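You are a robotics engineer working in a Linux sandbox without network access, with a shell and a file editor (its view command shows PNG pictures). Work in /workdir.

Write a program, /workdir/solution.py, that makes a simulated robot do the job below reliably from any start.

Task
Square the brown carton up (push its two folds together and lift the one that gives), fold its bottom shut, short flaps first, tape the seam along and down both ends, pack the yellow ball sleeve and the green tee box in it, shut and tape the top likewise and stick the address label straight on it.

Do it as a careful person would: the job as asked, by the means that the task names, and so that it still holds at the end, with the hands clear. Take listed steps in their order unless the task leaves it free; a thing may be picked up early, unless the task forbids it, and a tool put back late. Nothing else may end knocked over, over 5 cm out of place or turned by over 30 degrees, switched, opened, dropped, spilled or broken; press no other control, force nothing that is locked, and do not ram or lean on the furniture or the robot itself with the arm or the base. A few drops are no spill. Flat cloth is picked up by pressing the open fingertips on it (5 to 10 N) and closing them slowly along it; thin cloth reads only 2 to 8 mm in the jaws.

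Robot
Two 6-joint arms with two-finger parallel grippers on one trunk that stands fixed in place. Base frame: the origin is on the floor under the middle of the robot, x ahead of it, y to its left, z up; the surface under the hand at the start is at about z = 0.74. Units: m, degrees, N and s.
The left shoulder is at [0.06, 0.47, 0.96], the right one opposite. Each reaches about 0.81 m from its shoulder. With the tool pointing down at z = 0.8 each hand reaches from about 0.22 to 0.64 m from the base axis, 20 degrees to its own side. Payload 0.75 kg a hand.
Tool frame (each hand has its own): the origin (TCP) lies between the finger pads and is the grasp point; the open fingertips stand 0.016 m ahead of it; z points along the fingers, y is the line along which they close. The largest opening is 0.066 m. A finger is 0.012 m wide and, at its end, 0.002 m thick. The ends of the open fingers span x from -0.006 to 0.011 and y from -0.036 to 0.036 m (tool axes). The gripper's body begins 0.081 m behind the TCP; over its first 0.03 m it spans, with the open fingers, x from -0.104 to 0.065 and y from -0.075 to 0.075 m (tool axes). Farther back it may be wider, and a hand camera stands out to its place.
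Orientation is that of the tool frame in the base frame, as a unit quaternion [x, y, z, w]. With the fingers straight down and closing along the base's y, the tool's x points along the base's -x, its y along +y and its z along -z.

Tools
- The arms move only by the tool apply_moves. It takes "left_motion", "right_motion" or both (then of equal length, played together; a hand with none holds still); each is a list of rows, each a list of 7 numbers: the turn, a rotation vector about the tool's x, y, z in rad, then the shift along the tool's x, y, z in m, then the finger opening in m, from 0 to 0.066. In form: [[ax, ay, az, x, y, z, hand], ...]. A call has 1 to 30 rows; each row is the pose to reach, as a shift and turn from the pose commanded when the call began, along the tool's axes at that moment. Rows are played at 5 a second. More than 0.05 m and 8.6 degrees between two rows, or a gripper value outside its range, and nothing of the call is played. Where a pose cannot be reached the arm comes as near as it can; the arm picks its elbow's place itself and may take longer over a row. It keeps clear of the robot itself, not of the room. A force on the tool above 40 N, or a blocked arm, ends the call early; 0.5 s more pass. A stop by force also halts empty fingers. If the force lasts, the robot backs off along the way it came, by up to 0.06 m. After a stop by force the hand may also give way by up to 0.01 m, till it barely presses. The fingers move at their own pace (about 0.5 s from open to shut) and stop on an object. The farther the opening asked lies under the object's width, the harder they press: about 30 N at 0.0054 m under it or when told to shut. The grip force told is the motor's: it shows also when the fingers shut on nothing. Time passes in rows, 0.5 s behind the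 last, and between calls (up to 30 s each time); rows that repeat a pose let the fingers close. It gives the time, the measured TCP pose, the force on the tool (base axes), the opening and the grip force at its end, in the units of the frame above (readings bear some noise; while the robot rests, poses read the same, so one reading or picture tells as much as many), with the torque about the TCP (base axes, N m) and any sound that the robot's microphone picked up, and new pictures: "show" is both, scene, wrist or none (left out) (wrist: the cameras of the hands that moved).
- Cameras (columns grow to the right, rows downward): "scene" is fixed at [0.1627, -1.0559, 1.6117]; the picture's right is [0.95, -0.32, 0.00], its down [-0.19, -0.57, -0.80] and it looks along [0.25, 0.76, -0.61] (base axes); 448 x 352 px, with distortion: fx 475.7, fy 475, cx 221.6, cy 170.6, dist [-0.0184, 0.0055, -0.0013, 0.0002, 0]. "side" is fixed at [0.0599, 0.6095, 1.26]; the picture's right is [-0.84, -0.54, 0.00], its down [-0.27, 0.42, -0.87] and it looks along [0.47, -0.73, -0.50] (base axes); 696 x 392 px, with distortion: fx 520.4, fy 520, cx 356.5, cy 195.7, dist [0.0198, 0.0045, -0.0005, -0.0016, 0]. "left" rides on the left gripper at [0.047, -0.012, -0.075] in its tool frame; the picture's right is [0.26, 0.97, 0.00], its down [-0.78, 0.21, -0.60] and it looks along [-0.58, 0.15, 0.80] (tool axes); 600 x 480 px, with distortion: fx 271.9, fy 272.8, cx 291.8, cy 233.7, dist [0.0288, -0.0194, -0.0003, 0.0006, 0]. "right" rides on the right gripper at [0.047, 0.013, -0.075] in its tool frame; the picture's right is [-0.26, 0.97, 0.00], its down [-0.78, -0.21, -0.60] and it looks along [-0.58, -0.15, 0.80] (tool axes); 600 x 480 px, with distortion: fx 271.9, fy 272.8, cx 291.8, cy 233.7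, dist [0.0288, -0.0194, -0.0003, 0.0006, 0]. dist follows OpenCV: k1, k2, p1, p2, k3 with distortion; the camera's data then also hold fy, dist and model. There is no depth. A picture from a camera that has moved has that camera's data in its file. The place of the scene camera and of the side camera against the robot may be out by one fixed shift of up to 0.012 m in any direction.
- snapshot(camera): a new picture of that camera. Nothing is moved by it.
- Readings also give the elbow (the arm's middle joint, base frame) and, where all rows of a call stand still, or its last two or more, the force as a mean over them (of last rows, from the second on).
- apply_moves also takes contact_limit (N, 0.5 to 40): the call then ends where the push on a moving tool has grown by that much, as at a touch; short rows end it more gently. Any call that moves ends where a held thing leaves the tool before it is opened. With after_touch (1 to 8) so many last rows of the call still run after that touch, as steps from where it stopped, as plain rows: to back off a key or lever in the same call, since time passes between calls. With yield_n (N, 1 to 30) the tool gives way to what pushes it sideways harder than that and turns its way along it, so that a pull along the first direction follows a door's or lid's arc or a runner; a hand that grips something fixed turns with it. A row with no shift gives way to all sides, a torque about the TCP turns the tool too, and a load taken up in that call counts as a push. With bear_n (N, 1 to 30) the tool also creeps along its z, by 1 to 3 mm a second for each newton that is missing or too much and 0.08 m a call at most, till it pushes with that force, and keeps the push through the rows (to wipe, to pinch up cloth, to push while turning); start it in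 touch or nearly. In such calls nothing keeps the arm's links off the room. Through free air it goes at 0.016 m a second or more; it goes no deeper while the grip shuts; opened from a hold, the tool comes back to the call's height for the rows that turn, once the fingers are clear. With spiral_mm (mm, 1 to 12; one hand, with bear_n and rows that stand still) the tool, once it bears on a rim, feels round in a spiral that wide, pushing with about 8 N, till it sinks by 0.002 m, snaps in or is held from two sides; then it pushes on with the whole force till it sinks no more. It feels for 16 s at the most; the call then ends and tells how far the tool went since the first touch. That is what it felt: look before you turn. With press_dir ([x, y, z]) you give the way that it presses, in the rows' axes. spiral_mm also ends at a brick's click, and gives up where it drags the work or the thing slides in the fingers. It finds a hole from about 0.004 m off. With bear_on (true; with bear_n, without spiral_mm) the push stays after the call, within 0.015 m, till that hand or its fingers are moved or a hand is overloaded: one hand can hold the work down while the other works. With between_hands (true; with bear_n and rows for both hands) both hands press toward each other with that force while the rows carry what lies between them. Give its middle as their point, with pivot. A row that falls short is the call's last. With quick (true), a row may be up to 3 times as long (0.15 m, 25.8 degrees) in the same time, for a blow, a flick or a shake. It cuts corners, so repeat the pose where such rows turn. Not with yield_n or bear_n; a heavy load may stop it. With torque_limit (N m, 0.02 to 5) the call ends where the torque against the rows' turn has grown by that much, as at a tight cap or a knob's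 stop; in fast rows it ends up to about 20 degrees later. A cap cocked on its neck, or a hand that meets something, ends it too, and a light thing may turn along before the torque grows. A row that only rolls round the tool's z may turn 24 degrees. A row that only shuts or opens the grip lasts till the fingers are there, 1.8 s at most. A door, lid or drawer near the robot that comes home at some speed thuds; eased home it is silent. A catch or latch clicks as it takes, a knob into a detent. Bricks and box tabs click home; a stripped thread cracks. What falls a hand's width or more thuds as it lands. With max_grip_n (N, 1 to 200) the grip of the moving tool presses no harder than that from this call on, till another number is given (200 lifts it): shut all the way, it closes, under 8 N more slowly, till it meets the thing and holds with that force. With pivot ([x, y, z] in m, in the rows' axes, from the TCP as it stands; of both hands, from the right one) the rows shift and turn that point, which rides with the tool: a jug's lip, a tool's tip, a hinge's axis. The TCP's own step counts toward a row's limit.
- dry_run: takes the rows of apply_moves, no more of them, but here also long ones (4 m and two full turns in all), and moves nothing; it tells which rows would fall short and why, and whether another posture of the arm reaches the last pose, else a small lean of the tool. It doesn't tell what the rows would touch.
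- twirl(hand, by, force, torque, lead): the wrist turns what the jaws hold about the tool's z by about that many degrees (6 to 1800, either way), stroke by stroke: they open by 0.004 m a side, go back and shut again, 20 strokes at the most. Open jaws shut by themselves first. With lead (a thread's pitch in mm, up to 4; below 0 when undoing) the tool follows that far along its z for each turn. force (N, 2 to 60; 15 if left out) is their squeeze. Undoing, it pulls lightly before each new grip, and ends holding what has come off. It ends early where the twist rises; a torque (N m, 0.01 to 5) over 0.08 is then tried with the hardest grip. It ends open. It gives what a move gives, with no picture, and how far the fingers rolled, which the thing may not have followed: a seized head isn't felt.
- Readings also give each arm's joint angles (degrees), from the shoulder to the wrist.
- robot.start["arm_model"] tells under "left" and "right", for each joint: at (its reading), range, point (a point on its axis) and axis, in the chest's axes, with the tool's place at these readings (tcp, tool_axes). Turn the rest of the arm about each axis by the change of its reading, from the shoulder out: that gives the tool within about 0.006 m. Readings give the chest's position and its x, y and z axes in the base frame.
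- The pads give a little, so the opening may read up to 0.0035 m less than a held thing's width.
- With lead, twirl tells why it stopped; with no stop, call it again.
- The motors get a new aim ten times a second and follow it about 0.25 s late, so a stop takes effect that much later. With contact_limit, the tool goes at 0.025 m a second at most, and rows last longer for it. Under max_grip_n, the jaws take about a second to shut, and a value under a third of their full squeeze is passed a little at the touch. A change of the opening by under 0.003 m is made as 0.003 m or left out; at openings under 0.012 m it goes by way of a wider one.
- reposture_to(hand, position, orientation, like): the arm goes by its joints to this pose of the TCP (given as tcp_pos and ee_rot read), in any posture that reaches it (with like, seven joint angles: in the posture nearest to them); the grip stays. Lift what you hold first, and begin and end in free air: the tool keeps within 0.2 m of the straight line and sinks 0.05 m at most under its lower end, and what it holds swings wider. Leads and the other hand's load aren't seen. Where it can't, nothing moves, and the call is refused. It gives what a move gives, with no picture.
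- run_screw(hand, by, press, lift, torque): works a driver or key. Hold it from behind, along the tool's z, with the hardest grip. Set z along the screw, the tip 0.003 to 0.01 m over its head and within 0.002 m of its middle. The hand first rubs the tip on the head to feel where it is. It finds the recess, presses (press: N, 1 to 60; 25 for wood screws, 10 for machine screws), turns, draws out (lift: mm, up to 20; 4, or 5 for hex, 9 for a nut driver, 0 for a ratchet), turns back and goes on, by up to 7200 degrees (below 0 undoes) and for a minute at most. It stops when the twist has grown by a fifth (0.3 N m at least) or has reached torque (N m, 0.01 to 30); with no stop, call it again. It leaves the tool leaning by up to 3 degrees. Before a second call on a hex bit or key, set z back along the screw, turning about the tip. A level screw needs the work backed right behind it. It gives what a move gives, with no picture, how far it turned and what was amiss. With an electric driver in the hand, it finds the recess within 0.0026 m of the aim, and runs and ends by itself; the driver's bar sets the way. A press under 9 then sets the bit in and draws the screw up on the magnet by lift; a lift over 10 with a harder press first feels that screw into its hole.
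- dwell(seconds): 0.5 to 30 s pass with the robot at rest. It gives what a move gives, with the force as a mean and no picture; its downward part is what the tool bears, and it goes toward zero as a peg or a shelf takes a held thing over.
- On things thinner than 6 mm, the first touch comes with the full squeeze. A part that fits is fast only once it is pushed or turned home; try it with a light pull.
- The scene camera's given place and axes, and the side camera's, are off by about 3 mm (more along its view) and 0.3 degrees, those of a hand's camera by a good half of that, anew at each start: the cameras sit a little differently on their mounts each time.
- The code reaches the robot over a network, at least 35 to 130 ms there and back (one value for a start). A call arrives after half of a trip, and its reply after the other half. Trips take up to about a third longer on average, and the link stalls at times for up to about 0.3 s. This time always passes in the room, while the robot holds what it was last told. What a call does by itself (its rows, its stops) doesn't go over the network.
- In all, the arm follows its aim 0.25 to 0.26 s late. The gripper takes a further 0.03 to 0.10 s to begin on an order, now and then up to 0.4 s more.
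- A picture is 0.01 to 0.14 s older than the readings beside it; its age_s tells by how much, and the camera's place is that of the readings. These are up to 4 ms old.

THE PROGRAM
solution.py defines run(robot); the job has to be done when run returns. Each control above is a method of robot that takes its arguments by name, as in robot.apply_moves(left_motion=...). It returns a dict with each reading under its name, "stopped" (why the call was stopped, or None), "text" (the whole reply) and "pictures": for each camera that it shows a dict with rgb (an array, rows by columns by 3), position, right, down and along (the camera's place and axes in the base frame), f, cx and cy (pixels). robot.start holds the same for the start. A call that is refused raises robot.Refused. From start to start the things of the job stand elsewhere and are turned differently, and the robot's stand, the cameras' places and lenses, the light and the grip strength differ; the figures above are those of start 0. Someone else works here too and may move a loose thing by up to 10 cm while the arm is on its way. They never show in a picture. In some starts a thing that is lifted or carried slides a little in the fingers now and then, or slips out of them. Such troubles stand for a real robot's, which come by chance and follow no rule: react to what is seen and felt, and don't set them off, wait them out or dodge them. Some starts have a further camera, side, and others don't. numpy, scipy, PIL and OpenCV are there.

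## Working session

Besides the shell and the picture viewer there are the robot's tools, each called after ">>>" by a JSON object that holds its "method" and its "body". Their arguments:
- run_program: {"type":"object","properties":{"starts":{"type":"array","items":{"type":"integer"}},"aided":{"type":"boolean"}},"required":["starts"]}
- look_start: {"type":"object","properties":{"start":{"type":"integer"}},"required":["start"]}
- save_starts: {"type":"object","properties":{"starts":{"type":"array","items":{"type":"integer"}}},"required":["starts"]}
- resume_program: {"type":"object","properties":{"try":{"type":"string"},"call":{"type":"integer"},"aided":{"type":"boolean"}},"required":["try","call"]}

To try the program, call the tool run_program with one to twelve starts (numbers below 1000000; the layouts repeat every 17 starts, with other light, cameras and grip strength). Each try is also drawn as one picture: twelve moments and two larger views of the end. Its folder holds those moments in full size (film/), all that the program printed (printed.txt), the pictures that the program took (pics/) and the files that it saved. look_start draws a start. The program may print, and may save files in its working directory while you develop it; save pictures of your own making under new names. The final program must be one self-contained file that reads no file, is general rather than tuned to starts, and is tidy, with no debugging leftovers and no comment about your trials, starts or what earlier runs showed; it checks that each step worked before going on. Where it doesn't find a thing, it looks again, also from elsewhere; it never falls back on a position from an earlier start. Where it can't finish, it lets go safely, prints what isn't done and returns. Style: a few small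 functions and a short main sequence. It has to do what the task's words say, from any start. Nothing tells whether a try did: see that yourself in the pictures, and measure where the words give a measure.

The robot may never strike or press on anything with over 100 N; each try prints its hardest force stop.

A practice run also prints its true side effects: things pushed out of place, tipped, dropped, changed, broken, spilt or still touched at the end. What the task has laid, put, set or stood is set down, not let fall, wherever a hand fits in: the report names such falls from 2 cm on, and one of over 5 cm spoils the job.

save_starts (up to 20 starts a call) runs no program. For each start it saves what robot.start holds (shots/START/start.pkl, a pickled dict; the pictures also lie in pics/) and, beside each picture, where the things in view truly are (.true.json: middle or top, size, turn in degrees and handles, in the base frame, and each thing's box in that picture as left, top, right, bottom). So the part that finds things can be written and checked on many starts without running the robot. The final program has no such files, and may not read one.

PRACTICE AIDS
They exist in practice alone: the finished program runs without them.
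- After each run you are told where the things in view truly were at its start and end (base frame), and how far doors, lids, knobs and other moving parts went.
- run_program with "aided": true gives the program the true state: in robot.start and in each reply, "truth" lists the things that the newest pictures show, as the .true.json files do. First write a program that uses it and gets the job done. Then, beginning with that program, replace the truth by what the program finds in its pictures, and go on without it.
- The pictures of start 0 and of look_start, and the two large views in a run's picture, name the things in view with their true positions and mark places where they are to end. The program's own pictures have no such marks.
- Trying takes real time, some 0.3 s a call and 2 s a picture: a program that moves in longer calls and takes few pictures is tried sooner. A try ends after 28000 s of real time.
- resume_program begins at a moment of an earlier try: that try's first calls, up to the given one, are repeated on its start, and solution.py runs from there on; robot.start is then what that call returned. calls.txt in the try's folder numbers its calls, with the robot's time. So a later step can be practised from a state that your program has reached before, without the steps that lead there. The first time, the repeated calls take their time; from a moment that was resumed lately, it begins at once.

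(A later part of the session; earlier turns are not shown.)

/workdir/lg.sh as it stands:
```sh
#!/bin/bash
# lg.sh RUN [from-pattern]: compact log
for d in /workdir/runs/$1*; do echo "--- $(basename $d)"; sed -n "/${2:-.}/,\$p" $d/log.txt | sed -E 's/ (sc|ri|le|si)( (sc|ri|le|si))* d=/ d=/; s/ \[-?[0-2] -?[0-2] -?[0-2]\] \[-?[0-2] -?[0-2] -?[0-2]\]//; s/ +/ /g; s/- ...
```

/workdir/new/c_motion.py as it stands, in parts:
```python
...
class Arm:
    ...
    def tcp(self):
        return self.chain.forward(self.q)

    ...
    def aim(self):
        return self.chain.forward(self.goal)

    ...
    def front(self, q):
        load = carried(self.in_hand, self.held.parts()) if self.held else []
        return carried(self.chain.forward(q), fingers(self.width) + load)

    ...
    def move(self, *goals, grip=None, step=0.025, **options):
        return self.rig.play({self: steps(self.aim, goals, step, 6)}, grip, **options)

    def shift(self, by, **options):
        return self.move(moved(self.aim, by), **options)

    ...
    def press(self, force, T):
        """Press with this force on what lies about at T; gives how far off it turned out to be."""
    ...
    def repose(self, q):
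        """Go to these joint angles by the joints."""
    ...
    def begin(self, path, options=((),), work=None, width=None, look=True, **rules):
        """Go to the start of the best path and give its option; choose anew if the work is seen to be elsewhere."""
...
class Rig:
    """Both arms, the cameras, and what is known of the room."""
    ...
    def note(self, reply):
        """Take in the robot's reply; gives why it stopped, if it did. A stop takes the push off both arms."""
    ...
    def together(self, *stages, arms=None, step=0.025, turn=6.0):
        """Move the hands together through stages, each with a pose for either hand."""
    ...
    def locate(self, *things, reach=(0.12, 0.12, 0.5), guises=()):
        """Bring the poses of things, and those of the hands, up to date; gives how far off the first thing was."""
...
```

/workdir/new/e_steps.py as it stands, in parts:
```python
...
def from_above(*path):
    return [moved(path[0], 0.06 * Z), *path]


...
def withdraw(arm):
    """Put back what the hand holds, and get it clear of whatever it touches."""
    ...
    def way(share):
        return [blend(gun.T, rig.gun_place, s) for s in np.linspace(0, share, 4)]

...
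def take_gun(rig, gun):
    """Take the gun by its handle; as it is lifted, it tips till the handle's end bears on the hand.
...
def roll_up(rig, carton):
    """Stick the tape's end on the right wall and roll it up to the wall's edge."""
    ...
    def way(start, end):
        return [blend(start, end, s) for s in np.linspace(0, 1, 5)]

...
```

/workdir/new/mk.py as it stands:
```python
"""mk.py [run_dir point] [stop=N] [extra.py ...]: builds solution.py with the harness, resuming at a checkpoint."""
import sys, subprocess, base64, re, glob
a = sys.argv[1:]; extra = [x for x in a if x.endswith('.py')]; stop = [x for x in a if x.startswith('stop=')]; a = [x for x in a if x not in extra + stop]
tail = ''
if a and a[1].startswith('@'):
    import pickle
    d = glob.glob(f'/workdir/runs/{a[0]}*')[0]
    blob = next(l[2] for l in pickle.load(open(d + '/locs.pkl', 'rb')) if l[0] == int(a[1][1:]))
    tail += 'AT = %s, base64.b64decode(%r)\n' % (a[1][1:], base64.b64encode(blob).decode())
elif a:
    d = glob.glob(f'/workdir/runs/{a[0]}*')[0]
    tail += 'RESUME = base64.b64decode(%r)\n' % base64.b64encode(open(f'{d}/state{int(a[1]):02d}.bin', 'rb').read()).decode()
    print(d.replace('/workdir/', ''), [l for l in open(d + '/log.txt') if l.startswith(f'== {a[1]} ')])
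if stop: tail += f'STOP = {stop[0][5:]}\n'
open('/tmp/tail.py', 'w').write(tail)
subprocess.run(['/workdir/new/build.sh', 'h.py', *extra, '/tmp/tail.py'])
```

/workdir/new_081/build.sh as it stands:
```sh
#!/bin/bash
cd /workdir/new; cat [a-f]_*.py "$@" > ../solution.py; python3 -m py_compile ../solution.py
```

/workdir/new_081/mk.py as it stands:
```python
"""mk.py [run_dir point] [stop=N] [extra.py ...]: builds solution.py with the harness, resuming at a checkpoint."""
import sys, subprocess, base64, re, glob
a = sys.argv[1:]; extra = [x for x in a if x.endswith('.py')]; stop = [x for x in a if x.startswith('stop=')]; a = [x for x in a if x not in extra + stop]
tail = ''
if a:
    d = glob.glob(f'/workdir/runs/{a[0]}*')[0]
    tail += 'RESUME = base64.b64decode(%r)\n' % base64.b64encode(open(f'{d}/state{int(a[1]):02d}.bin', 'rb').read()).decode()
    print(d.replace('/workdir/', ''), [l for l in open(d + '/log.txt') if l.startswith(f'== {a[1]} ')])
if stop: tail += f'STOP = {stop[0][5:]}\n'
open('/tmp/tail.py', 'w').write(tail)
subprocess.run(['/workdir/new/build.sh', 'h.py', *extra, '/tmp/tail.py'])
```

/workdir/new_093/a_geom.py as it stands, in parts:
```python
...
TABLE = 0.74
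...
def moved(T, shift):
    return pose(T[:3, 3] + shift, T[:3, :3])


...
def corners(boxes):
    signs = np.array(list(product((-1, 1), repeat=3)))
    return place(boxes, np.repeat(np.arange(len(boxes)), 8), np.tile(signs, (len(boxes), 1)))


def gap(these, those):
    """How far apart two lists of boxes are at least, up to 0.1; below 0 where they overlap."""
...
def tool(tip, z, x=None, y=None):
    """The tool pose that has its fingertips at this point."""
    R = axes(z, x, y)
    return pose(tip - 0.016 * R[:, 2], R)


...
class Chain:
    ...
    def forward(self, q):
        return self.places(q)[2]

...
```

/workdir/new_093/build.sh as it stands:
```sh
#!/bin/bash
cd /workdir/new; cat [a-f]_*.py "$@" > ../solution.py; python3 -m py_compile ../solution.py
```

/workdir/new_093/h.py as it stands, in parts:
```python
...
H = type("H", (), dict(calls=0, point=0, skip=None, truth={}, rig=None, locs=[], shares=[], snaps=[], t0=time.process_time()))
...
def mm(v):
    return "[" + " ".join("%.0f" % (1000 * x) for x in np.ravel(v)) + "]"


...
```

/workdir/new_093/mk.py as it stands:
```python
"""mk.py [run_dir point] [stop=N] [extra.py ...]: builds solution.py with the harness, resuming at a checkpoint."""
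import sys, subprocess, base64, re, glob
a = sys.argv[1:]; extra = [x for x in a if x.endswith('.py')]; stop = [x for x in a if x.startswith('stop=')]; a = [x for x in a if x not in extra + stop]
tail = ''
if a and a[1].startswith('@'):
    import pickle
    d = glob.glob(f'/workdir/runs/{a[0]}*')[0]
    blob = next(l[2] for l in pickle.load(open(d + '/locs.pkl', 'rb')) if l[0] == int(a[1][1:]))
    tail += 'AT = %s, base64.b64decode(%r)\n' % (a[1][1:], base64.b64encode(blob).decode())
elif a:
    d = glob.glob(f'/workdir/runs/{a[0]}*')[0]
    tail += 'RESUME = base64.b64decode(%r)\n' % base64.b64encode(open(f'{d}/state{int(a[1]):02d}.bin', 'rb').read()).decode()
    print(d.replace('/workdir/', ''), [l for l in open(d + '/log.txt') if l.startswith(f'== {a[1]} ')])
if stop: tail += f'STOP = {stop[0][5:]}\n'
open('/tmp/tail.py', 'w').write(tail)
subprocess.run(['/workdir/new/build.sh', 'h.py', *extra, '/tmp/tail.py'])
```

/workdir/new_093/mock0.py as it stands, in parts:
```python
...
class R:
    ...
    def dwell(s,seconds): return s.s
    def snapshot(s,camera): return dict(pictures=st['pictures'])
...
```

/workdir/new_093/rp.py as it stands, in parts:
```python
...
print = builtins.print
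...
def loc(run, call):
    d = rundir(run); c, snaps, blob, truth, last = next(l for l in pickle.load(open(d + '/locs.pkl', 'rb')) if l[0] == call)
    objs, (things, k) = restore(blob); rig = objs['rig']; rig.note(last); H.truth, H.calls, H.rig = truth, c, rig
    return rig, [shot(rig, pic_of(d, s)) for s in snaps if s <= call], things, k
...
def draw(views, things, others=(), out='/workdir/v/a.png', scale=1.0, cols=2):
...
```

>>> {"method": "resume_program", "body": {"try": "runs/093_start44", "call": 712, "aided": true}}

```text
start 44: the program ran to its end; ended at 1007 s after 133 calls; force stops 6, the hardest at 48 N; side effects: mail gun on the floor; picture: runs/099_start44/film.png
truly, at the start (base frame, m): brown carton middle [0.44, -0.148, 0.742], turned -81.0 degrees; yellow ball sleeve middle [0.368, 0.134, 0.763], turned 90.0 degrees; brown carton inside top [0.396, -0.155, 0.818], turned -81.0 degrees; green tee box middle [0.479, 0.145, 0.755], turned 175.0 degrees; address label middle [0.586, 0.138, 0.815], turned -73.0 degrees; brown carton left bottom flap middle [0.352, -0.131, 0.748], turned to 0.0 degrees (shut 90.0, open 0.0); brown carton front bottom flap middle [0.353, -0.162, 0.742], turned to 0.0 degrees (shut 90.0, open 0.0); brown carton left wall middle [0.436, -0.118, 0.748], turned to 2.0 degrees (shut 90.0, open 0.0); brown carton back bottom flap middle [0.376, -0.31, 0.751], turned to 0.0 degrees (shut 90.0, open 0.0); brown carton back wall middle [0.463, -0.296, 0.751], turned to 178.0 degrees (shut 90.0, open 0.0); brown carton right bottom flap middle [0.384, -0.339, 0.744], turned to -0.0 degrees (shut 90.0, open 0.0); brown carton right wall middle [0.468, -0.326, 0.744], turned to 2.0 degrees (shut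 90.0, open 0.0); brown carton left top flap middle [0.52, -0.105, 0.748], turned to 0.0 degrees (shut 90.0, open 0.0); brown carton front top flap middle [0.528, -0.134, 0.742], turned to 0.0 degrees (shut 90.0, open 0.0); brown carton back top flap middle [0.551, -0.282, 0.751], turned to 0.0 degrees (shut 90.0, open 0.0); label feeder middle [0.62, 0.148, 0.777], turned -73.0 degrees
truly, at the end (base frame, m): yellow ball sleeve middle [0.484, 0.397, 0.763], turned 180.0 degrees; brown carton inside top [0.493, -0.01, 0.911], turned 111.0 degrees; green tee box middle [0.546, 0.309, 0.755], turned -180.0 degrees; brown carton right bottom flap middle [0.468, 0.054, 0.913], turned to 90.7 degrees (shut 90.0, open 0.0); brown carton back bottom flap middle [0.457, -0.024, 0.917], turned to 90.3 degrees (shut 90.0, open 0.0); brown carton right wall middle [0.455, 0.089, 0.866], turned to 90.0 degrees (shut 90.0, open 0.0); brown carton back wall middle [0.422, -0.038, 0.866], turned to 90.0 degrees (shut 90.0, open 0.0); brown carton front bottom flap middle [0.529, 0.004, 0.917], turned to 89.9 degrees (shut 90.0, open 0.0); brown carton left bottom flap middle [0.518, -0.074, 0.913], turned to 89.9 degrees (shut 90.0, open 0.0); brown carton right top flap middle [0.455, 0.089, 0.782], turned to 0.3 degrees (shut 90.0, open 0.0); brown carton back top flap middle [0.421, -0.038, 0.778], turned to -0.2 degrees (shut 90.0, open 0.0); brown carton left wall middle [0.532, -0.11, 0.866], turned to 90.0 degrees (shut 90.0, open 0.0); brown carton front top flap middle [0.564, 0.017, 0.778], turned to 1.8 degrees (shut 90.0, open 0.0); brown carton left top flap middle [0.532, -0.11, 0.782], turned to -0.0 degrees (shut 90.0, open 0.0); label feeder middle [0.62, 0.148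, 0.777], turned -73.0 degrees
truly, parts that move: brown carton left bottom flap turns from 90 (shut) to 0 (open) degrees: 0 at the start, 0 to 89.9 on the way, 89.9 at the end; brown carton front bottom flap turns from 90 (shut) to 0 (open) degrees: 0 at the start, 0 to 90 on the way, 89.9 at the end; brown carton left wall turns from 90 (shut) to 0 (open) degrees: 2 at the start, 2 to 90.1 on the way, 90 at the end; brown carton back bottom flap turns from 90 (shut) to 0 (open) degrees: 0 at the start, 0 to 90.3 on the way, 90.3 at the end; brown carton back wall turns from 90 (shut) to 0 (open) degrees: 178 at the start, 89.9 to 178 on the way, 90 at the end; brown carton right bottom flap turns from 90 (shut) to 0 (open) degrees: -0 at the start, -0 to 90.8 on the way, 90.7 at the end; brown carton right wall turns from 90 (shut) to 0 (open) degrees: 2 at the start, 2 to 90.1 on the way, 90 at the end; brown carton left top flap turns from 90 (shut) to 0 (open) degrees: 0 at the start, 0 to 0 on the way, -0 at the end
```

```bash
cd /workdir; W=200 ./lg.sh 099_start44
```

```text
--- 099_start44
 #717 see job tape gun 0.11 0.92 d=118 [694 -485] 118 
== 1 tape_strip tape gun #719 t=881 cpu=1
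 why: 7 of 120 options have postures
 why: 0.85 [0.3, -20.0, -40.0, 1.0] body tape gun -8 front tape gun -8 front furniture0 -2
 why: 0.85 [0.6, -20.0, -40.0, 1.0] body tape gun -8 front tape gun -8 front furniture0 -2
 #725 see take_gun/fetch_gun tape gun 0.88 d=6 [695 -484] 116 err [2 1 0] -1 tilt 0
 r take_gun/fetch_gun cost 22.78 [0.6, 0.0, -40.0, 1.0] [ -16 45 71 42 42 -164]
 #728 grasp r take_gun/fetch_gun w=36.4 f=28
 #740 see take_gun/fetch_gun tape gun 0.94 d=43 [684 -535] 48 
 #746 see tape_strip/take_gun tape gun 0.93 d=3 [685 -535] 48 err [2 1 0] 0 tilt 0
 r tape_strip/take_gun cost 0.85 [34, 25] [-28 43 59 25 73 -86]
 #750 grasp r tape_strip/take_gun w=21.6 f=28
 #752 press l job/tape_strip [0 0 0] [ 1. -2. 4.]
 #753 STOP roll_up/travel stopped (right hand): the force on the tool passed its limit at 48 N (the readings are from after the stop); t
 r tape_strip/roll_up cost 0.20 [] [ 51 -9 100 -46 62 -118]
Beginning a step anew, as the right arm was stopped on its way.
 #754 STOP put_down/travel stopped (right hand): the force on the tool passed its limit at 43 N (the readings are from after the stop); t
 r withdraw/put_down cost 0.13 [] [-11 23 99 5 33 -13]
 #755 STOP job/travel stopped (right hand): the force on the tool passed its limit at 40 N (the readings are from after the stop); t
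 #756 STOP job/travel stopped (right hand): the force on the tool passed its limit at 40 N (the readings are from after the stop); t
 #757 STOP job/travel stopped (right hand): the force on the tool passed its limit at 40 N (the readings are from after the stop); t
 #758 STOP job/travel stopped (right hand): the force on the tool passed its limit at 48 N (the readings are from after the stop); t
 #762 see job tape gun 0.73 0.11 0.12 0.11 0.58 0.6 0.73 0.61 0.22 0.08 0.02 0.0 0.73 0.08 0.65 0.65 d=7 [418 -447] 41 err [6 6 1] dir -1 -1 grip [-60 -20 -5] [ 0.63 0.02 0.78]
 #764 move/play heard: thud
 #769 LOST take_gun/fetch_gun tape gun [0.0, 0.01, 0.03, 0.01, 0.01, 0.0, 0.0, 0.0, 0.0, 0.0, 0.02, 0.0, 0.03, 0.0, 0.0, 0.0] sc ri si 
 r take_gun/fetch_gun cost 0.61 [1, 34, -20, 1] [ 49 -6 64 -10 102 -49]
Beginning a step anew, as the tape gun is not to be seen.
 r withdraw/put_down cost 0.14 [] [-12 23 99 5 33 -14]
 #782 LOST job tape gun [0.0, 0.0, 0.0, 0.0] ri si 
 #786 LOST job tape gun [0.0, 0.1, 0.0, 0.16] ri si 
 #790 LOST job tape gun [0.0, 0.0, 0.27, 0.0] ri si 
 #795 LOST job tape gun [0.0, 0.0, 0.3, 0.2] ri le si 
 #800 LOST job tape gun [0.0, 0.16, 0.13, 0.27] sc ri si 
 #805 LOST job tape gun [0.0, 0.0, 0.0, 0.0] ri le si 
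 #811 LOST job tape gun [0.0, 0.3, 0.17, 0.31] sc ri le si 
 #817 LOST job tape gun [0.01, 0.36, 0.23, 0.28] sc ri le si 
 #823 LOST job tape gun [0.0, 0.27, 0.0, 0.0] sc ri le si 
 #829 LOST job tape gun [0.03, 0.34, 0.27, 0.28] sc ri si 
 #835 LOST job tape gun [0.0, 0.1, 0.03, 0.0] sc ri si 
 #840 LOST job tape gun [0.23, 0.0, 0.35, 0.24] sc ri si 
 #845 LOST job tape gun [0.06, 0.4, 0.43, 0.4] sc ri si 
FAILED #845 <run_path>.Failed: the tape gun is lost
```

```bash
cd /workdir/runs/099_start44; sed -n '748,766p' calls.txt | tr '\n' ';'; cd ../../new; cat > t1.py <<'EOF'
from rp import *
for c in (746, 762):
    rig, views, things, k = loc('099_start44', c)
    print(c, np.degrees(rig.right.q).round(), mm(rig.right.tcp[:3, 3]), rig.last['right_wrist_force'], np.degrees(rig.left.q).round(), mm(rig.left.tcp[:3, 3]))
print([mm(corners([b])[[0, -1]]) for b in rig.furniture])
draw(views, [rig.gun, rig.carton], scale=1, cols=3)
EOF
python3 t1.py
```

```text
748 914.8 s apply_moves;749 917.1 s apply_moves;750 918.3 s apply_moves;751 921.3 s apply_moves;752 922.2 s apply_moves;753 923.6 s reposture_to;754 925.1 s reposture_to;755 926.6 s reposture_to;756 927.8 s reposture_to;757 929.1 s reposture_to;758 930.4 s reposture_to;759 932.2 s reposture_to;760 933.2 s dwell;761 933.3 s snapshot;762 933.4 s snapshot;763 936.8 s reposture_to;764 938.0 s apply_moves;765 939.4 s reposture_to;766 940.4 s dwell;746 [-28.  43.  60.  25.  73. -85.] [597 -659 890] [0.7, -0.1, 2.0] [ 39.  25.  90.  54.  47. -78.] [410 40 936]
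762 [-12. -12. 106.  11.  79. -56.] [388 -499 1053] [5.5, -1.3, -2.6] [ 39.  25.  90.  54.  47. -78.] [410 40 937]
['[0 -2000 0 2000 2000 740]', '[-300 -600 0 190 600 830]', '[699 -401 743 913 25 1027]']
```

View /workdir/v/a.png

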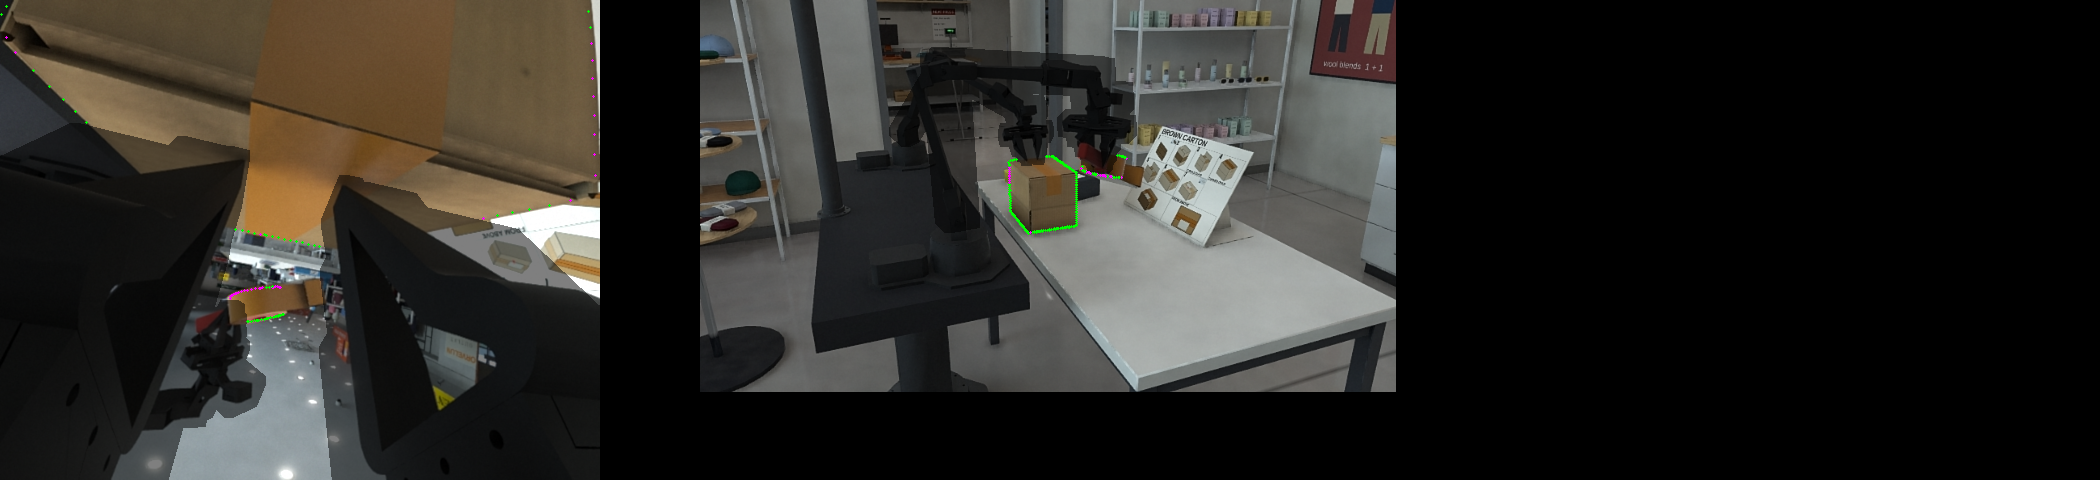

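```bash
cd /workdir/new; cat > x1.py <<'EOF'

def job(rig):
    n0 = Rig.note
    def n(rig, reply):
        r = n0(rig, reply); a = rig.right
        print("   #%d" % H.calls, np.degrees(a.q).round(), np.degrees(a.goal).round(), mm(a.tcp[:3, 3]), reply["right_wrist_force"], reply["right_ft_torque"], "gap %.0f" % (1000 * gap(a.front(a.q), rig.furniture[2:])))
        if r: print(reply["text"][:300].replace("\n", " | ")); rig.robot.snapshot(camera="side"); rig.robot.snapshot(camera="scene")
        return r
    rig.locate(rig.gun)
    Rig.note = n
    take_gun(rig, rig.gun)
    with suppress(Failed): roll_up(rig, rig.carton)
    withdraw(rig.right)
EOF
python3 mk.py 099_start44 @746 x1.py
```

```text
(no output)
```

>>> {"method": "resume_program", "body": {"try": "runs/099_start44", "call": 746, "aided": true}}

```text
start 44: the program ran to its end; ended at 959 s after 39 calls; force stops 0; side effects: mail carton front bottom is still touched; picture: runs/100_start44/film.png
truly, at the start (base frame, m): brown carton middle [0.44, -0.148, 0.742], turned -81.0 degrees; yellow ball sleeve middle [0.368, 0.134, 0.763], turned 90.0 degrees; brown carton inside top [0.396, -0.155, 0.818], turned -81.0 degrees; green tee box middle [0.479, 0.145, 0.755], turned 175.0 degrees; address label middle [0.586, 0.138, 0.815], turned -73.0 degrees; brown carton left bottom flap middle [0.352, -0.131, 0.748], turned to 0.0 degrees (shut 90.0, open 0.0); brown carton front bottom flap middle [0.353, -0.162, 0.742], turned to 0.0 degrees (shut 90.0, open 0.0); brown carton left wall middle [0.436, -0.118, 0.748], turned to 2.0 degrees (shut 90.0, open 0.0); brown carton back bottom flap middle [0.376, -0.31, 0.751], turned to 0.0 degrees (shut 90.0, open 0.0);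 brown carton back wall middle [0.463, -0.296, 0.751], turned to 178.0 degrees (shut 90.0, open 0.0); brown carton right bottom flap middle [0.384, -0.339, 0.744], turned to -0.0 degrees (shut 90.0, open 0.0); brown carton right wall middle [0.468, -0.326, 0.744], turned to 2.0 degrees (shut 90.0, open 0.0); brown carton left top flap middle [0.52, -0.105, 0.748], turned to 0.0 degrees (shut 90.0, open 0.0); brown carton front top flap middle [0.528, -0.134, 0.742], turned to 0.0 degrees (shut 90.0, open 0.0); brown carton back top flap middle [0.551, -0.282, 0.751], turned to 0.0 degrees (shut 90.0, open 0.0); label feeder middle [0.62, 0.148, 0.777], turned -73.0 degrees
truly, at the end (base frame, m): brown carton middle [0.489, 0.049, 0.866], turned 91.0 degrees; yellow ball sleeve middle [0.484, 0.397, 0.763], turned 180.0 degrees; brown carton inside top [0.412, 0.048, 0.911], turned 91.0 degrees; green tee box middle [0.546, 0.309, 0.755], turned -180.0 degrees; address label middle [0.586, 0.138, 0.815], turned -73.0 degrees; brown carton back bottom flap middle [0.373, 0.047, 0.917], turned to 89.9 degrees (shut 90.0, open 0.0); brown carton front bottom flap middle [0.451, 0.048, 0.917], turned to 89.9 degrees (shut 90.0, open 0.0); brown carton left bottom flap middle [0.412, -0.021, 0.913], turned to 89.7 degrees (shut 90.0, open 0.0); brown carton right bottom flap middle [0.411, 0.116, 0.913], turned to 90.7 degrees (shut 90.0, open 0.0); brown carton back wall middle [0.335, 0.047, 0.866], turned to 89.9 degrees (shut 90.0, open 0.0); red tape gun middle [0.621, -0.546, 0.769], turned -5.0 degrees; brown carton left wall middle [0.413, -0.059, 0.866], turned to 90.1 degrees (shut 90.0, open 0.0); brown carton right wall middle [0.411, 0.155, 0.866], turned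 to 90.1 degrees (shut 90.0, open 0.0); brown carton back top flap middle [0.336, 0.047, 0.778], turned to 0.8 degrees (shut 90.0, open 0.0); brown carton front top flap middle [0.488, 0.049, 0.778], turned to 1.3 degrees (shut 90.0, open 0.0); brown carton left top flap middle [0.413, -0.059, 0.782], turned to -0.0 degrees (shut 90.0, open 0.0)
truly, parts that move: brown carton left bottom flap turns from 90 (shut) to 0 (open) degrees: 0 at the start, 0 to 89.7 on the way, 89.7 at the end; brown carton front bottom flap turns from 90 (shut) to 0 (open) degrees: 0 at the start, 0 to 90 on the way, 89.9 at the end; brown carton left wall turns from 90 (shut) to 0 (open) degrees: 2 at the start, 2 to 90.1 on the way, 90.1 at the end; brown carton back bottom flap turns from 90 (shut) to 0 (open) degrees: 0 at the start, 0 to 90 on the way, 89.9 at the end; brown carton back wall turns from 90 (shut) to 0 (open) degrees: 178 at the start, 89.9 to 178 on the way, 89.9 at the end; brown carton right bottom flap turns from 90 (shut) to 0 (open) degrees: -0 at the start, -0 to 90.8 on the way, 90.7 at the end; brown carton right wall turns from 90 (shut) to 0 (open) degrees: 2 at the start, 2 to 90.1 on the way, 90.1 at the end; brown carton left top flap turns from 90 (shut) to 0 (open) degrees: 0 at the start, 0 to 0 on the way, -0 at the end
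```

```bash
cd /workdir; cut -c1-250 runs/100_start44/log.txt | tail -24; ls runs/100_start44/pics/*.png | sort -V | tail -5
```

```text
   #762 [-67.  46.  53.  62.  62. -80.] [-67.  46.  53.  62.  62. -80.] [449 -1000 981] [3.3, -9.3, -5.7] [-0.08, 0.41, 0.02] gap 100
   #763 [ -7.  19.  76.   8.  62. -99.] [ -8.  18.  76.   8.  62. -99.] [593 -515 1017] [8.2, -0.4, -2.8] [-0.22, 0.17, 0.0] gap 84
   #764 [  51.   -9.   99.  -46.   62. -117.] [  51.   -9.  100.  -46.   62. -118.] [415 -233 1139] [2.9, 4.3, -3.1] [0.09, 0.12, -0.09] gap 100
  r job/roll_up cost 0.20 [] [  51   -9  100  -46   62 -118]
   #765 [  51.   -9.  100.  -46.   62. -118.] [  51.   -9.  100.  -46.   62. -118.] [415 -233 1139] [3.7, 4.4, -1.8] [0.07, 0.13, -0.09] gap 100
  #768 see job/roll_up carton 0.9 0.91 sc le si d=3 [-2 -1 0] [0 0 0] [411 -40] 89 sk 91  err [2 3 0] -1 w90 b 90 91 90 90 err [2 3 -1] dir -0 -1 grip [-57 -14 2] [ 0.66 -0.02 -0.75]
   #769 [  57.    1.  100.  -50.   64. -112.] [  57.    1.  100.  -50.   64. -112.] [407 -188 1074] [-1.1, -3.7, -6.2] [0.22, 0.05, 0.11] gap 100
   #770 [  58.    1.   99.  -48.   59. -108.] [  57.    1.  100.  -48.   59. -107.] [405 -164 1074] [-2.2, -4.1, -5.0] [-0.24, -0.02, -0.07] gap 100
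   #771 [  57.    0.  101.  -48.   56. -106.] [  57.    0.  101.  -48.   57. -105.] [405 -162 1071] [3.0, 4.5, -4.1] [-0.19, 0.0, -0.07] gap 100
   #772 [  57.   -0.  102.  -47.   54. -104.] [  56.   -1.  102.  -47.   54. -103.] [405 -163 1071] [3.3, 3.9, -3.1] [-0.21, -0.01, -0.08] gap 100
   #773 [  56.   -1.  104.  -47.   51. -101.] [  55.   -2.  104.  -47.   51. -101.] [405 -162 1070] [2.7, 4.5, -3.3] [-0.12, 0.02, -0.07] gap 100
   #774 [  56.   -2.  105.  -47.   48. -100.] [  55.   -3.  105.  -47.   49. -100.] [404 -161 1071] [3.3, 5.0, -3.9] [-0.17, 0.03, -0.06] gap 100
   #775 [ 55.  -3. 106. -46.  46. -98.] [ 54.  -4. 106. -47.  46. -98.] [404 -161 1071] [3.3, 4.9, -3.8] [-0.16, 0.0, -0.08] gap 100
   #776 [  55.   -5.   99.  -40.   51. -105.] [  54.   -6.   99.  -40.   51. -105.] [405 -161 1120] [1.0, 0.2, -7.4] [0.04, -0.09, 0.11] gap 100
   #777 [  57.   -0.   87.  -45.   71. -120.] [  57.   -1.   88.  -45.   71. -121.] [408 -180 1145] [0.8, 2.6, -6.1] [0.0, 0.04, -0.13] gap 100
   #778 [  55.  -11.   90.  -26.   61. -122.] [  54.  -12.   90.  -25.   61. -122.] [368 -171 1193] [3.0, 4.7, -1.6] [-0.14, 0.02, -0.06] gap 100
   #779 [ 20.   3.  89. -12.  39. -72.] [ 20.   3.  90. -12.  39. -70.] [568 -316 1122] [0.3, -1.0, -1.8] [-0.35, 0.17, -0.02] gap 100
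   #780 [-14.  18.  88.   1.  17. -19.] [-14.  18.  89.   1.  17. -19.] [648 -621 1033] [0.3, -0.2, -1.8] [-0.02, 0.44, -0.03] gap 100
   #781 [-10.  23.  98.   4.  34. -13.] [-11.  23.  97.   4.  35. -12.] [571 -557 881] [-0.3, -0.7, -2.2] [-0.12, 0.22, 0.0] gap 91
  r withdraw/put_down cost 0.11 [] [-11  23  97   4  35 -12]
   #782 [-10.  34. 100.   6.  20. -15.] [-11.  34. 101.   7.  20. -16.] [574 -558 787] [0.0, 0.7, 1.0] [-0.23, -0.14, 0.02] gap 91
   #783 [-11.  35. 101.   7.  19. -16.] [-11.  35. 101.   8.  19. -16.] [572 -558 774] [0.9, 0.1, 1.5] [-0.2, -0.17, 0.09] gap 100
   #784 [-11.  36. 101.   8.  19. -16.] [-11.  35. 101.   8.  19. -16.] [573 -558 773] [0.3, 1.6, 1.1] [0.03, -0.01, -0.08] gap 100
   #785 [-11.  27.  99.   5.  29. -13.] [-11.  27.  99.   5.  29. -13.] [572 -558 842] [-0.8, 0.5, -3.6] [-0.01, -0.16, -0.08] gap 100
runs/100_start44/pics/809_right.png
runs/100_start44/pics/810_side.png
runs/100_start44/pics/820_scene.png
runs/100_start44/pics/821_left.png
runs/100_start44/pics/822_side.png
```

```bash
cd /workdir/new; cat > x1.py <<'EOF'

def job(rig):
    a = rig.left
    def tr(tag): print("   #%d %-12s" % (H.calls, tag), "tcp", mm(a.tcp[:3, 3]), "aim", mm(a.aim[:3, 3]), "sent-meas", mm((a.sent - a.nominal.forward(a.q))[:3, 3]), a.way.round(1), a.push, rig.last["left_wrist_force"], rig.last["left_ft_torque"])
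    tr("start")
    T = a.aim
    a.press(-16 * Z, T); tr("press")
    a.press(-16 * Z, a.aim); tr("again")
    a.push = np.zeros(3); a.move(moved(T, 0.006 * Z), moved(T, 0.006 * Z)); tr("up")
    a.press(-16 * Z, T); tr("down")
    a.press(-22 * Z, a.aim); tr("22")
    a.push = np.zeros(3); a.move(moved(T, 0.006 * Z), moved(T, 0.006 * Z)); tr("up")
    a.press(-16 * Z, moved(T, -0.002 * Z)); tr("down-2")
    rig.locate(rig.carton)
EOF
python3 mk.py 099_start44 @746 x1.py
```

```text
(no output)
```

>>> {"method": "resume_program", "body": {"try": "runs/099_start44", "call": 746, "aided": true}}

```text
start 44: the program ran to its end; ended at 923 s after 13 calls; force stops 0; side effects: mail carton back bottom is still touched; mail carton front bottom is still touched; picture: runs/101_start44/film.png
truly, at the start (base frame, m): brown carton middle [0.44, -0.148, 0.742], turned -81.0 degrees; yellow ball sleeve middle [0.368, 0.134, 0.763], turned 90.0 degrees; brown carton inside top [0.396, -0.155, 0.818], turned -81.0 degrees; green tee box middle [0.479, 0.145, 0.755], turned 175.0 degrees; address label middle [0.586, 0.138, 0.815], turned -73.0 degrees; brown carton left bottom flap middle [0.352, -0.131, 0.748], turned to 0.0 degrees (shut 90.0, open 0.0); brown carton front bottom flap middle [0.353, -0.162, 0.742], turned to 0.0 degrees (shut 90.0, open 0.0); brown carton left wall middle [0.436, -0.118, 0.748], turned to 2.0 degrees (shut 90.0, open 0.0); brown carton back bottom flap middle [0.376, -0.31, 0.751], turned to 0.0 degrees (shut 90.0, open 0.0); brown carton back wall middle [0.463, -0.296, 0.751], turned to 178.0 degrees (shut 90.0, open 0.0); brown carton right bottom flap middle [0.384, -0.339, 0.744], turned to -0.0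 degrees (shut 90.0, open 0.0); brown carton right wall middle [0.468, -0.326, 0.744], turned to 2.0 degrees (shut 90.0, open 0.0); brown carton left top flap middle [0.52, -0.105, 0.748], turned to 0.0 degrees (shut 90.0, open 0.0); brown carton front top flap middle [0.528, -0.134, 0.742], turned to 0.0 degrees (shut 90.0, open 0.0); brown carton back top flap middle [0.551, -0.282, 0.751], turned to 0.0 degrees (shut 90.0, open 0.0); label feeder middle [0.62, 0.148, 0.777], turned -73.0 degrees
truly, at the end (base frame, m): brown carton middle [0.486, -0.041, 0.866], turned 90.0 degrees; yellow ball sleeve middle [0.484, 0.397, 0.763], turned 180.0 degrees; brown carton inside top [0.409, -0.04, 0.911], turned 90.0 degrees; green tee box middle [0.546, 0.309, 0.755], turned -180.0 degrees; address label middle [0.586, 0.138, 0.815], turned -73.0 degrees; brown carton right bottom flap middle [0.41, 0.028, 0.913], turned to 90.7 degrees (shut 90.0, open 0.0); brown carton right wall middle [0.41, 0.066, 0.866], turned to 90.1 degrees (shut 90.0, open 0.0); brown carton back bottom flap middle [0.371, -0.041, 0.917], turned to 89.9 degrees (shut 90.0, open 0.0); brown carton front bottom flap middle [0.448, -0.041, 0.917], turned to 89.9 degrees (shut 90.0, open 0.0); brown carton back wall middle [0.333, -0.041, 0.866], turned to 89.9 degrees (shut 90.0, open 0.0); brown carton left bottom flap middle [0.409, -0.109, 0.913], turned to 89.7 degrees (shut 90.0, open 0.0); brown carton back top flap middle [0.333, -0.041, 0.778], turned to 0.5 degrees (shut 90.0, open 0.0); brown carton front top flap middle [0.485, -0.041, 0.778], turned to 1.7 degrees (shut 90.0, open 0.0); brown carton left wall middle [0.409, -0.147, 0.866], turned to 90.1 degrees (shut 90.0, open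 0.0); red tape gun middle [0.683, -0.536, 0.769], turned 48.0 degrees; brown carton left top flap middle [0.409, -0.147, 0.782], turned to -0.0 degrees (shut 90.0, open 0.0)
truly, parts that move: brown carton left bottom flap turns from 90 (shut) to 0 (open) degrees: 0 at the start, 0 to 89.7 on the way, 89.7 at the end; brown carton front bottom flap turns from 90 (shut) to 0 (open) degrees: 0 at the start, 0 to 89.9 on the way, 89.9 at the end; brown carton left wall turns from 90 (shut) to 0 (open) degrees: 2 at the start, 2 to 90.1 on the way, 90.1 at the end; brown carton back bottom flap turns from 90 (shut) to 0 (open) degrees: 0 at the start, 0 to 89.9 on the way, 89.9 at the end; brown carton back wall turns from 90 (shut) to 0 (open) degrees: 178 at the start, 89.9 to 178 on the way, 89.9 at the end; brown carton right bottom flap turns from 90 (shut) to 0 (open) degrees: -0 at the start, -0 to 90.7 on the way, 90.7 at the end; brown carton right wall turns from 90 (shut) to 0 (open) degrees: 2 at the start, 2 to 90.1 on the way, 90.1 at the end; brown carton left top flap turns from 90 (shut) to 0 (open) degrees: 0 at the start, 0 to 0 on the way, -0 at the end
```

```bash
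cd /workdir; grep -v "press l" runs/101_start44/log.txt | cut -c1-250 
```

```text
   #747 start        tcp [410 40 936] aim [409 39 936] sent-meas [-0 -0 0] [0. 0. 0. 0. 0. 0.] [0. 0. 0.] [0.3, -0.5, 0.5] [-0.02, -0.01, -0.03]
   #748 press        tcp [410 40 936] aim [409 39 936] sent-meas [-2 2 -7] [-0. -0.  0.  0. -0. -0.] [ -0.  -0. -16.] [1.9, -1.9, 3.3] [0.01, 0.1, -0.11]
   #749 again        tcp [410 40 936] aim [409 39 936] sent-meas [-2 2 -7] [-0. -0.  0. -0.  0. -0.] [ -0.  -0. -16.] [1.6, -0.7, 4.7] [0.04, 0.06, -0.14]
   #750 up           tcp [410 38 953] aim [409 39 942] sent-meas [2 -2 14] [-0. -1. -1. -1.  1.  1.] [0. 0. 0.] [0.7, -0.6, -2.3] [0.02, -0.13, 0.08]
   #751 down         tcp [409 40 936] aim [409 39 936] sent-meas [-3 3 -17] [-0.  1.  1.  1. -1. -1.] [ -0.  -0. -16.] [0.0, 0.8, 9.3] [-0.06, 0.1, -0.25]
   #752 22           tcp [409 40 936] aim [409 39 936] sent-meas [-5 5 -24] [-0.  1.  1.  1. -1. -1.] [ -0.  -0. -22.] [0.4, 1.6, 14.2] [0.05, 0.09, -0.25]
   #753 up           tcp [411 38 953] aim [409 39 942] sent-meas [1 -1 14] [-0. -1. -1. -1.  1.  1.] [0. 0. 0.] [1.7, -1.8, -2.0] [0.02, 0.07, -0.06]
   #755 down-2       tcp [409 41 936] aim [409 39 936] sent-meas [-3 1 -10] [ 0.   0.2  0.3 -0.1 -0.1  0.6] [ -0.  -0. -16.] [0.8, -0.5, 6.8] [-0.07, 0.05, -0.09]
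  #759 see job carton 0.96 sc le si d=4 [0 0 1] [0 0 0] [413 -38] 89 sk 92  err [4 4 0] -1 w90 b 90 91 90 90
```

```bash
cd /workdir/new; cat > x1.py <<'EOF'

def job(rig):
    def tr(tag): print("   #%d %-10s" % (H.calls, tag), *["%s tcp %s tcp-aim %s sent-meas %s F %s |" % (a.side[0], mm(a.tcp[:3, 3]), mm((a.tcp - a.aim)[:3, 3]), mm((a.sent - a.nominal.forward(a.q))[:3, 3]), np.round(rig.last[a.side + "_wrist_force"])) for a in rig.arms])
    L, R = rig.arms
    T = L.aim
    L.move(moved(T, 0.03 * Z)); L.repose(L.goal); tr("free")
    R.begin(lambda: from_above(tool(np.array([0.45, -0.4, TABLE + 0.01]), -Z, x=-X)), width=0.0)
    R.move(tool(np.array([0.45, -0.4, TABLE + 0.01]), -Z, x=-X)); tr("above")
    for case in range(3):
        if case == 1: L.repose(L.goal); L.press(-16 * Z, T); tr("l press")
        if case < 2: R.shift(-0.03 * Z, contact_limit=8)
        else:
            L.push = np.zeros(3); L.move(moved(T, 0.03 * Z)); L.repose(L.goal); tr("free")
            with suppress(Failed): R.shift(-0.08 * Z)
        tr("stop"); print(rig.last["stopped"])
        rig.note(rig.robot.dwell(seconds=2)); tr("dwell")
        rig.together([moved(a.aim, 0.02 * Z) for a in rig.arms]); tr("up 20")
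        rig.together([moved(a.aim, -0.008 * Z) for a in rig.arms]); tr("down 8")
        R.repose(R.goal); tr("synced")
EOF
python3 mk.py 099_start44 @746 x1.py
```

```text
(no output)
```

>>> {"method": "resume_program", "body": {"try": "runs/099_start44", "call": 746, "aided": true}}

```text
start 44: the program ran to its end; ended at 944 s after 26 calls; force stops 1, the hardest at 48 N; side effects: none; picture: runs/102_start44/film.png
truly, at the start (base frame, m): brown carton middle [0.44, -0.148, 0.742], turned -81.0 degrees; yellow ball sleeve middle [0.368, 0.134, 0.763], turned 90.0 degrees; brown carton inside top [0.396, -0.155, 0.818], turned -81.0 degrees; green tee box middle [0.479, 0.145, 0.755], turned 175.0 degrees; address label middle [0.586, 0.138, 0.815], turned -73.0 degrees; brown carton left bottom flap middle [0.352, -0.131, 0.748], turned to 0.0 degrees (shut 90.0, open 0.0); brown carton front bottom flap middle [0.353, -0.162, 0.742], turned to 0.0 degrees (shut 90.0, open 0.0); brown carton left wall middle [0.436, -0.118, 0.748], turned to 2.0 degrees (shut 90.0, open 0.0); brown carton back bottom flap middle [0.376, -0.31, 0.751], turned to 0.0 degrees (shut 90.0, open 0.0); brown carton back wall middle [0.463, -0.296, 0.751], turned to 178.0 degrees (shut 90.0, open 0.0); brown carton right bottom flap middle [0.384, -0.339, 0.744], turned to -0.0 degrees (shut 90.0, open 0.0); brown carton right wall middle [0.468, -0.326, 0.744], turned to 2.0 degrees (shut 90.0, open 0.0); brown carton left top flap middle [0.52, -0.105, 0.748], turned to 0.0 degrees (shut 90.0, open 0.0); brown carton front top flap middle [0.528, -0.134, 0.742], turned to 0.0 degrees (shut 90.0, open 0.0); brown carton back top flap middle [0.551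, -0.282, 0.751], turned to 0.0 degrees (shut 90.0, open 0.0); label feeder middle [0.62, 0.148, 0.777], turned -73.0 degrees
truly, at the end (base frame, m): brown carton middle [0.488, -0.042, 0.866], turned 90.0 degrees; yellow ball sleeve middle [0.484, 0.397, 0.763], turned 180.0 degrees; brown carton inside top [0.412, -0.042, 0.911], turned 90.0 degrees; green tee box middle [0.546, 0.309, 0.755], turned -180.0 degrees; address label middle [0.586, 0.138, 0.815], turned -73.0 degrees; brown carton right bottom flap middle [0.412, 0.027, 0.913], turned to 90.7 degrees (shut 90.0, open 0.0); brown carton back bottom flap middle [0.373, -0.042, 0.917], turned to 89.9 degrees (shut 90.0, open 0.0); brown carton front bottom flap middle [0.45, -0.042, 0.917], turned to 89.9 degrees (shut 90.0, open 0.0); brown carton right wall middle [0.412, 0.065, 0.866], turned to 90.1 degrees (shut 90.0, open 0.0); brown carton left bottom flap middle [0.411, -0.11, 0.913], turned to 89.7 degrees (shut 90.0, open 0.0); brown carton back wall middle [0.335, -0.041, 0.866], turned to 89.9 degrees (shut 90.0, open 0.0); brown carton left wall middle [0.411, -0.149, 0.866], turned to 90.1 degrees (shut 90.0, open 0.0); brown carton back top flap middle [0.334, -0.041, 0.778], turned to -1.0 degrees (shut 90.0, open 0.0); brown carton left top flap middle [0.411, -0.149, 0.782], turned to -0.0 degrees (shut 90.0, open 0.0); red tape gun middle [0.683, -0.536, 0.769], turned 48.0 degrees; label feeder middle [0.62, 0.148, 0.777], turned -73.0 degrees
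truly, parts that move: brown carton left bottom flap turns from 90 (shut) to 0 (open) degrees: 0 at the start, 0 to 89.7 on the way, 89.7 at the end; brown carton front bottom flap turns from 90 (shut) to 0 (open) degrees: 0 at the start, 0 to 89.9 on the way, 89.9 at the end; brown carton left wall turns from 90 (shut) to 0 (open) degrees: 2 at the start, 2 to 90.1 on the way, 90.1 at the end; brown carton back bottom flap turns from 90 (shut) to 0 (open) degrees: 0 at the start, 0 to 89.9 on the way, 89.9 at the end; brown carton back wall turns from 90 (shut) to 0 (open) degrees: 178 at the start, 89.9 to 178 on the way, 89.9 at the end; brown carton right bottom flap turns from 90 (shut) to 0 (open) degrees: -0 at the start, -0 to 90.7 on the way, 90.7 at the end; brown carton right wall turns from 90 (shut) to 0 (open) degrees: 2 at the start, 2 to 90.1 on the way, 90.1 at the end; brown carton left top flap turns from 90 (shut) to 0 (open) degrees: 0 at the start, 0 to 0 on the way, -0 at the end
```

```bash
cd /workdir; grep -v "press l\|STOP" runs/102_start44/log.txt | cut -c1-290 
```

```text
   #749 free       l tcp [409 39 972] tcp-aim [-0 -0 6] sent-meas [2 -1 9] F [-3.  2. -0.] | r tcp [597 -659 889] tcp-aim [-0 1 -1] sent-meas [3 0 6] F [ 1. -0.  2.] |
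  r job cost 0.08 [] [ 10  21 108  -1  51   8]
   #753 above      l tcp [409 39 973] tcp-aim [-0 -1 7] sent-meas [2 -1 8] F [-2.  1.  0.] | r tcp [451 -400 767] tcp-aim [1 -0 1] sent-meas [0 1 1] F [ 1. -0.  2.] |
   #754 stop       l tcp [410 39 971] tcp-aim [0 0 0] sent-meas [0 0 0] F [-2.  2.  0.] | r tcp [451 -401 755] tcp-aim [0 0 0] sent-meas [6 1 8] F [-1.  0.  5.] |
stopped in row 2 (right hand): the force on the tool changed by as much as was asked; the commanded pose now lies on the row's line, as far along as the tool got
   #755 dwell      l tcp [410 39 972] tcp-aim [0 -0 1] sent-meas [-0 0 -1] F [-2.  1. -0.] | r tcp [451 -401 755] tcp-aim [0 0 0] sent-meas [6 1 8] F [1. 0. 2.] |
   #756 up 20      l tcp [411 39 1004] tcp-aim [1 -0 12] sent-meas [0 -1 12] F [-0.  0. -3.] | r tcp [450 -401 772] tcp-aim [-0 -0 -3] sent-meas [8 2 16] F [ 2.  0. -2.] |
   #757 down 8     l tcp [410 38 997] tcp-aim [0 -1 14] sent-meas [0 -0 -9] F [ 1. -0.  2.] | r tcp [452 -401 767] tcp-aim [1 0 -0] sent-meas [4 1 4] F [0. 0. 2.] |
   #758 synced     l tcp [410 38 997] tcp-aim [0 -1 13] sent-meas [1 -0 -8] F [ 1. -1.  2.] | r tcp [451 -401 766] tcp-aim [0 -0 -1] sent-meas [6 1 9] F [-0.  1. -0.] |
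   #760 l press    l tcp [412 42 935] tcp-aim [2 3 -1] sent-meas [-6 1 -16] F [-1.  5. 18.] | r tcp [451 -401 766] tcp-aim [0 -0 -1] sent-meas [6 1 9] F [ 0.  0. -2.] |
   #761 stop       l tcp [412 42 935] tcp-aim [0 0 0] sent-meas [0 0 0] F [-2.  2.  3.] | r tcp [453 -400 755] tcp-aim [0 0 0] sent-meas [6 1 8] F [-0. -1.  7.] |
stopped in row 2 (right hand): the force on the tool changed by as much as was asked; the commanded pose now lies on the row's line, as far along as the tool got
   #762 dwell      l tcp [412 42 937] tcp-aim [0 -0 1] sent-meas [-0 0 -1] F [-1.  0.  1.] | r tcp [453 -400 755] tcp-aim [-0 0 -0] sent-meas [6 1 8] F [1. 1. 3.] |
   #763 up 20      l tcp [414 40 968] tcp-aim [2 -2 13] sent-meas [0 -0 11] F [-1. -0. -3.] | r tcp [452 -400 773] tcp-aim [-1 -0 -2] sent-meas [9 2 15] F [ 1. -1. -4.] |
   #764 down 8     l tcp [414 40 961] tcp-aim [2 -2 14] sent-meas [-1 0 -9] F [ 0. -0.  2.] | r tcp [453 -400 766] tcp-aim [-0 0 -2] sent-meas [5 1 5] F [1. 0. 1.] |
   #765 synced     l tcp [414 40 960] tcp-aim [2 -2 13] sent-meas [-1 1 -8] F [ 1. -0.  2.] | r tcp [452 -400 765] tcp-aim [-1 -0 -2] sent-meas [7 1 10] F [-2.  0. -2.] |
   #767 free       l tcp [412 39 977] tcp-aim [3 -1 11] sent-meas [-1 -1 4] F [0. 0. 0.] | r tcp [452 -400 765] tcp-aim [-1 -0 -2] sent-meas [7 1 10] F [-0. -0. -2.] |
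   #768 stop       l tcp [412 39 975] tcp-aim [0 0 0] sent-meas [0 0 0] F [-3.  2. -1.] | r tcp [455 -401 755] tcp-aim [0 0 0] sent-meas [0 0 0] F [1. 0. 2.] |
stopped in row 3 (right hand): the force on the tool passed its limit at 48 N (the readings are from after the stop); the commanded pose is now the measured one
   #769 dwell      l tcp [412 39 975] tcp-aim [-0 0 -0] sent-meas [0 -0 0] F [-4.  3. -1.] | r tcp [454 -401 755] tcp-aim [-0 -0 -0] sent-meas [0 0 0] F [1. 0. 1.] |
   #770 up 20      l tcp [413 38 1009] tcp-aim [1 -2 14] sent-meas [0 0 11] F [ 2. -2. -2.] | r tcp [457 -400 780] tcp-aim [2 1 5] sent-meas [6 1 9] F [ 0. -1. -4.] |
   #771 down 8     l tcp [412 37 1001] tcp-aim [0 -2 14] sent-meas [0 1 -9] F [ 1. -1.  2.] | r tcp [461 -399 775] tcp-aim [6 2 8] sent-meas [-1 -1 -4] F [-1. -1.  2.] |
   #772 synced     l tcp [413 37 1000] tcp-aim [0 -2 13] sent-meas [0 1 -8] F [0. 0. 2.] | r tcp [459 -399 773] tcp-aim [4 2 6] sent-meas [2 -1 2] F [ 2. -0.  1.] |
```

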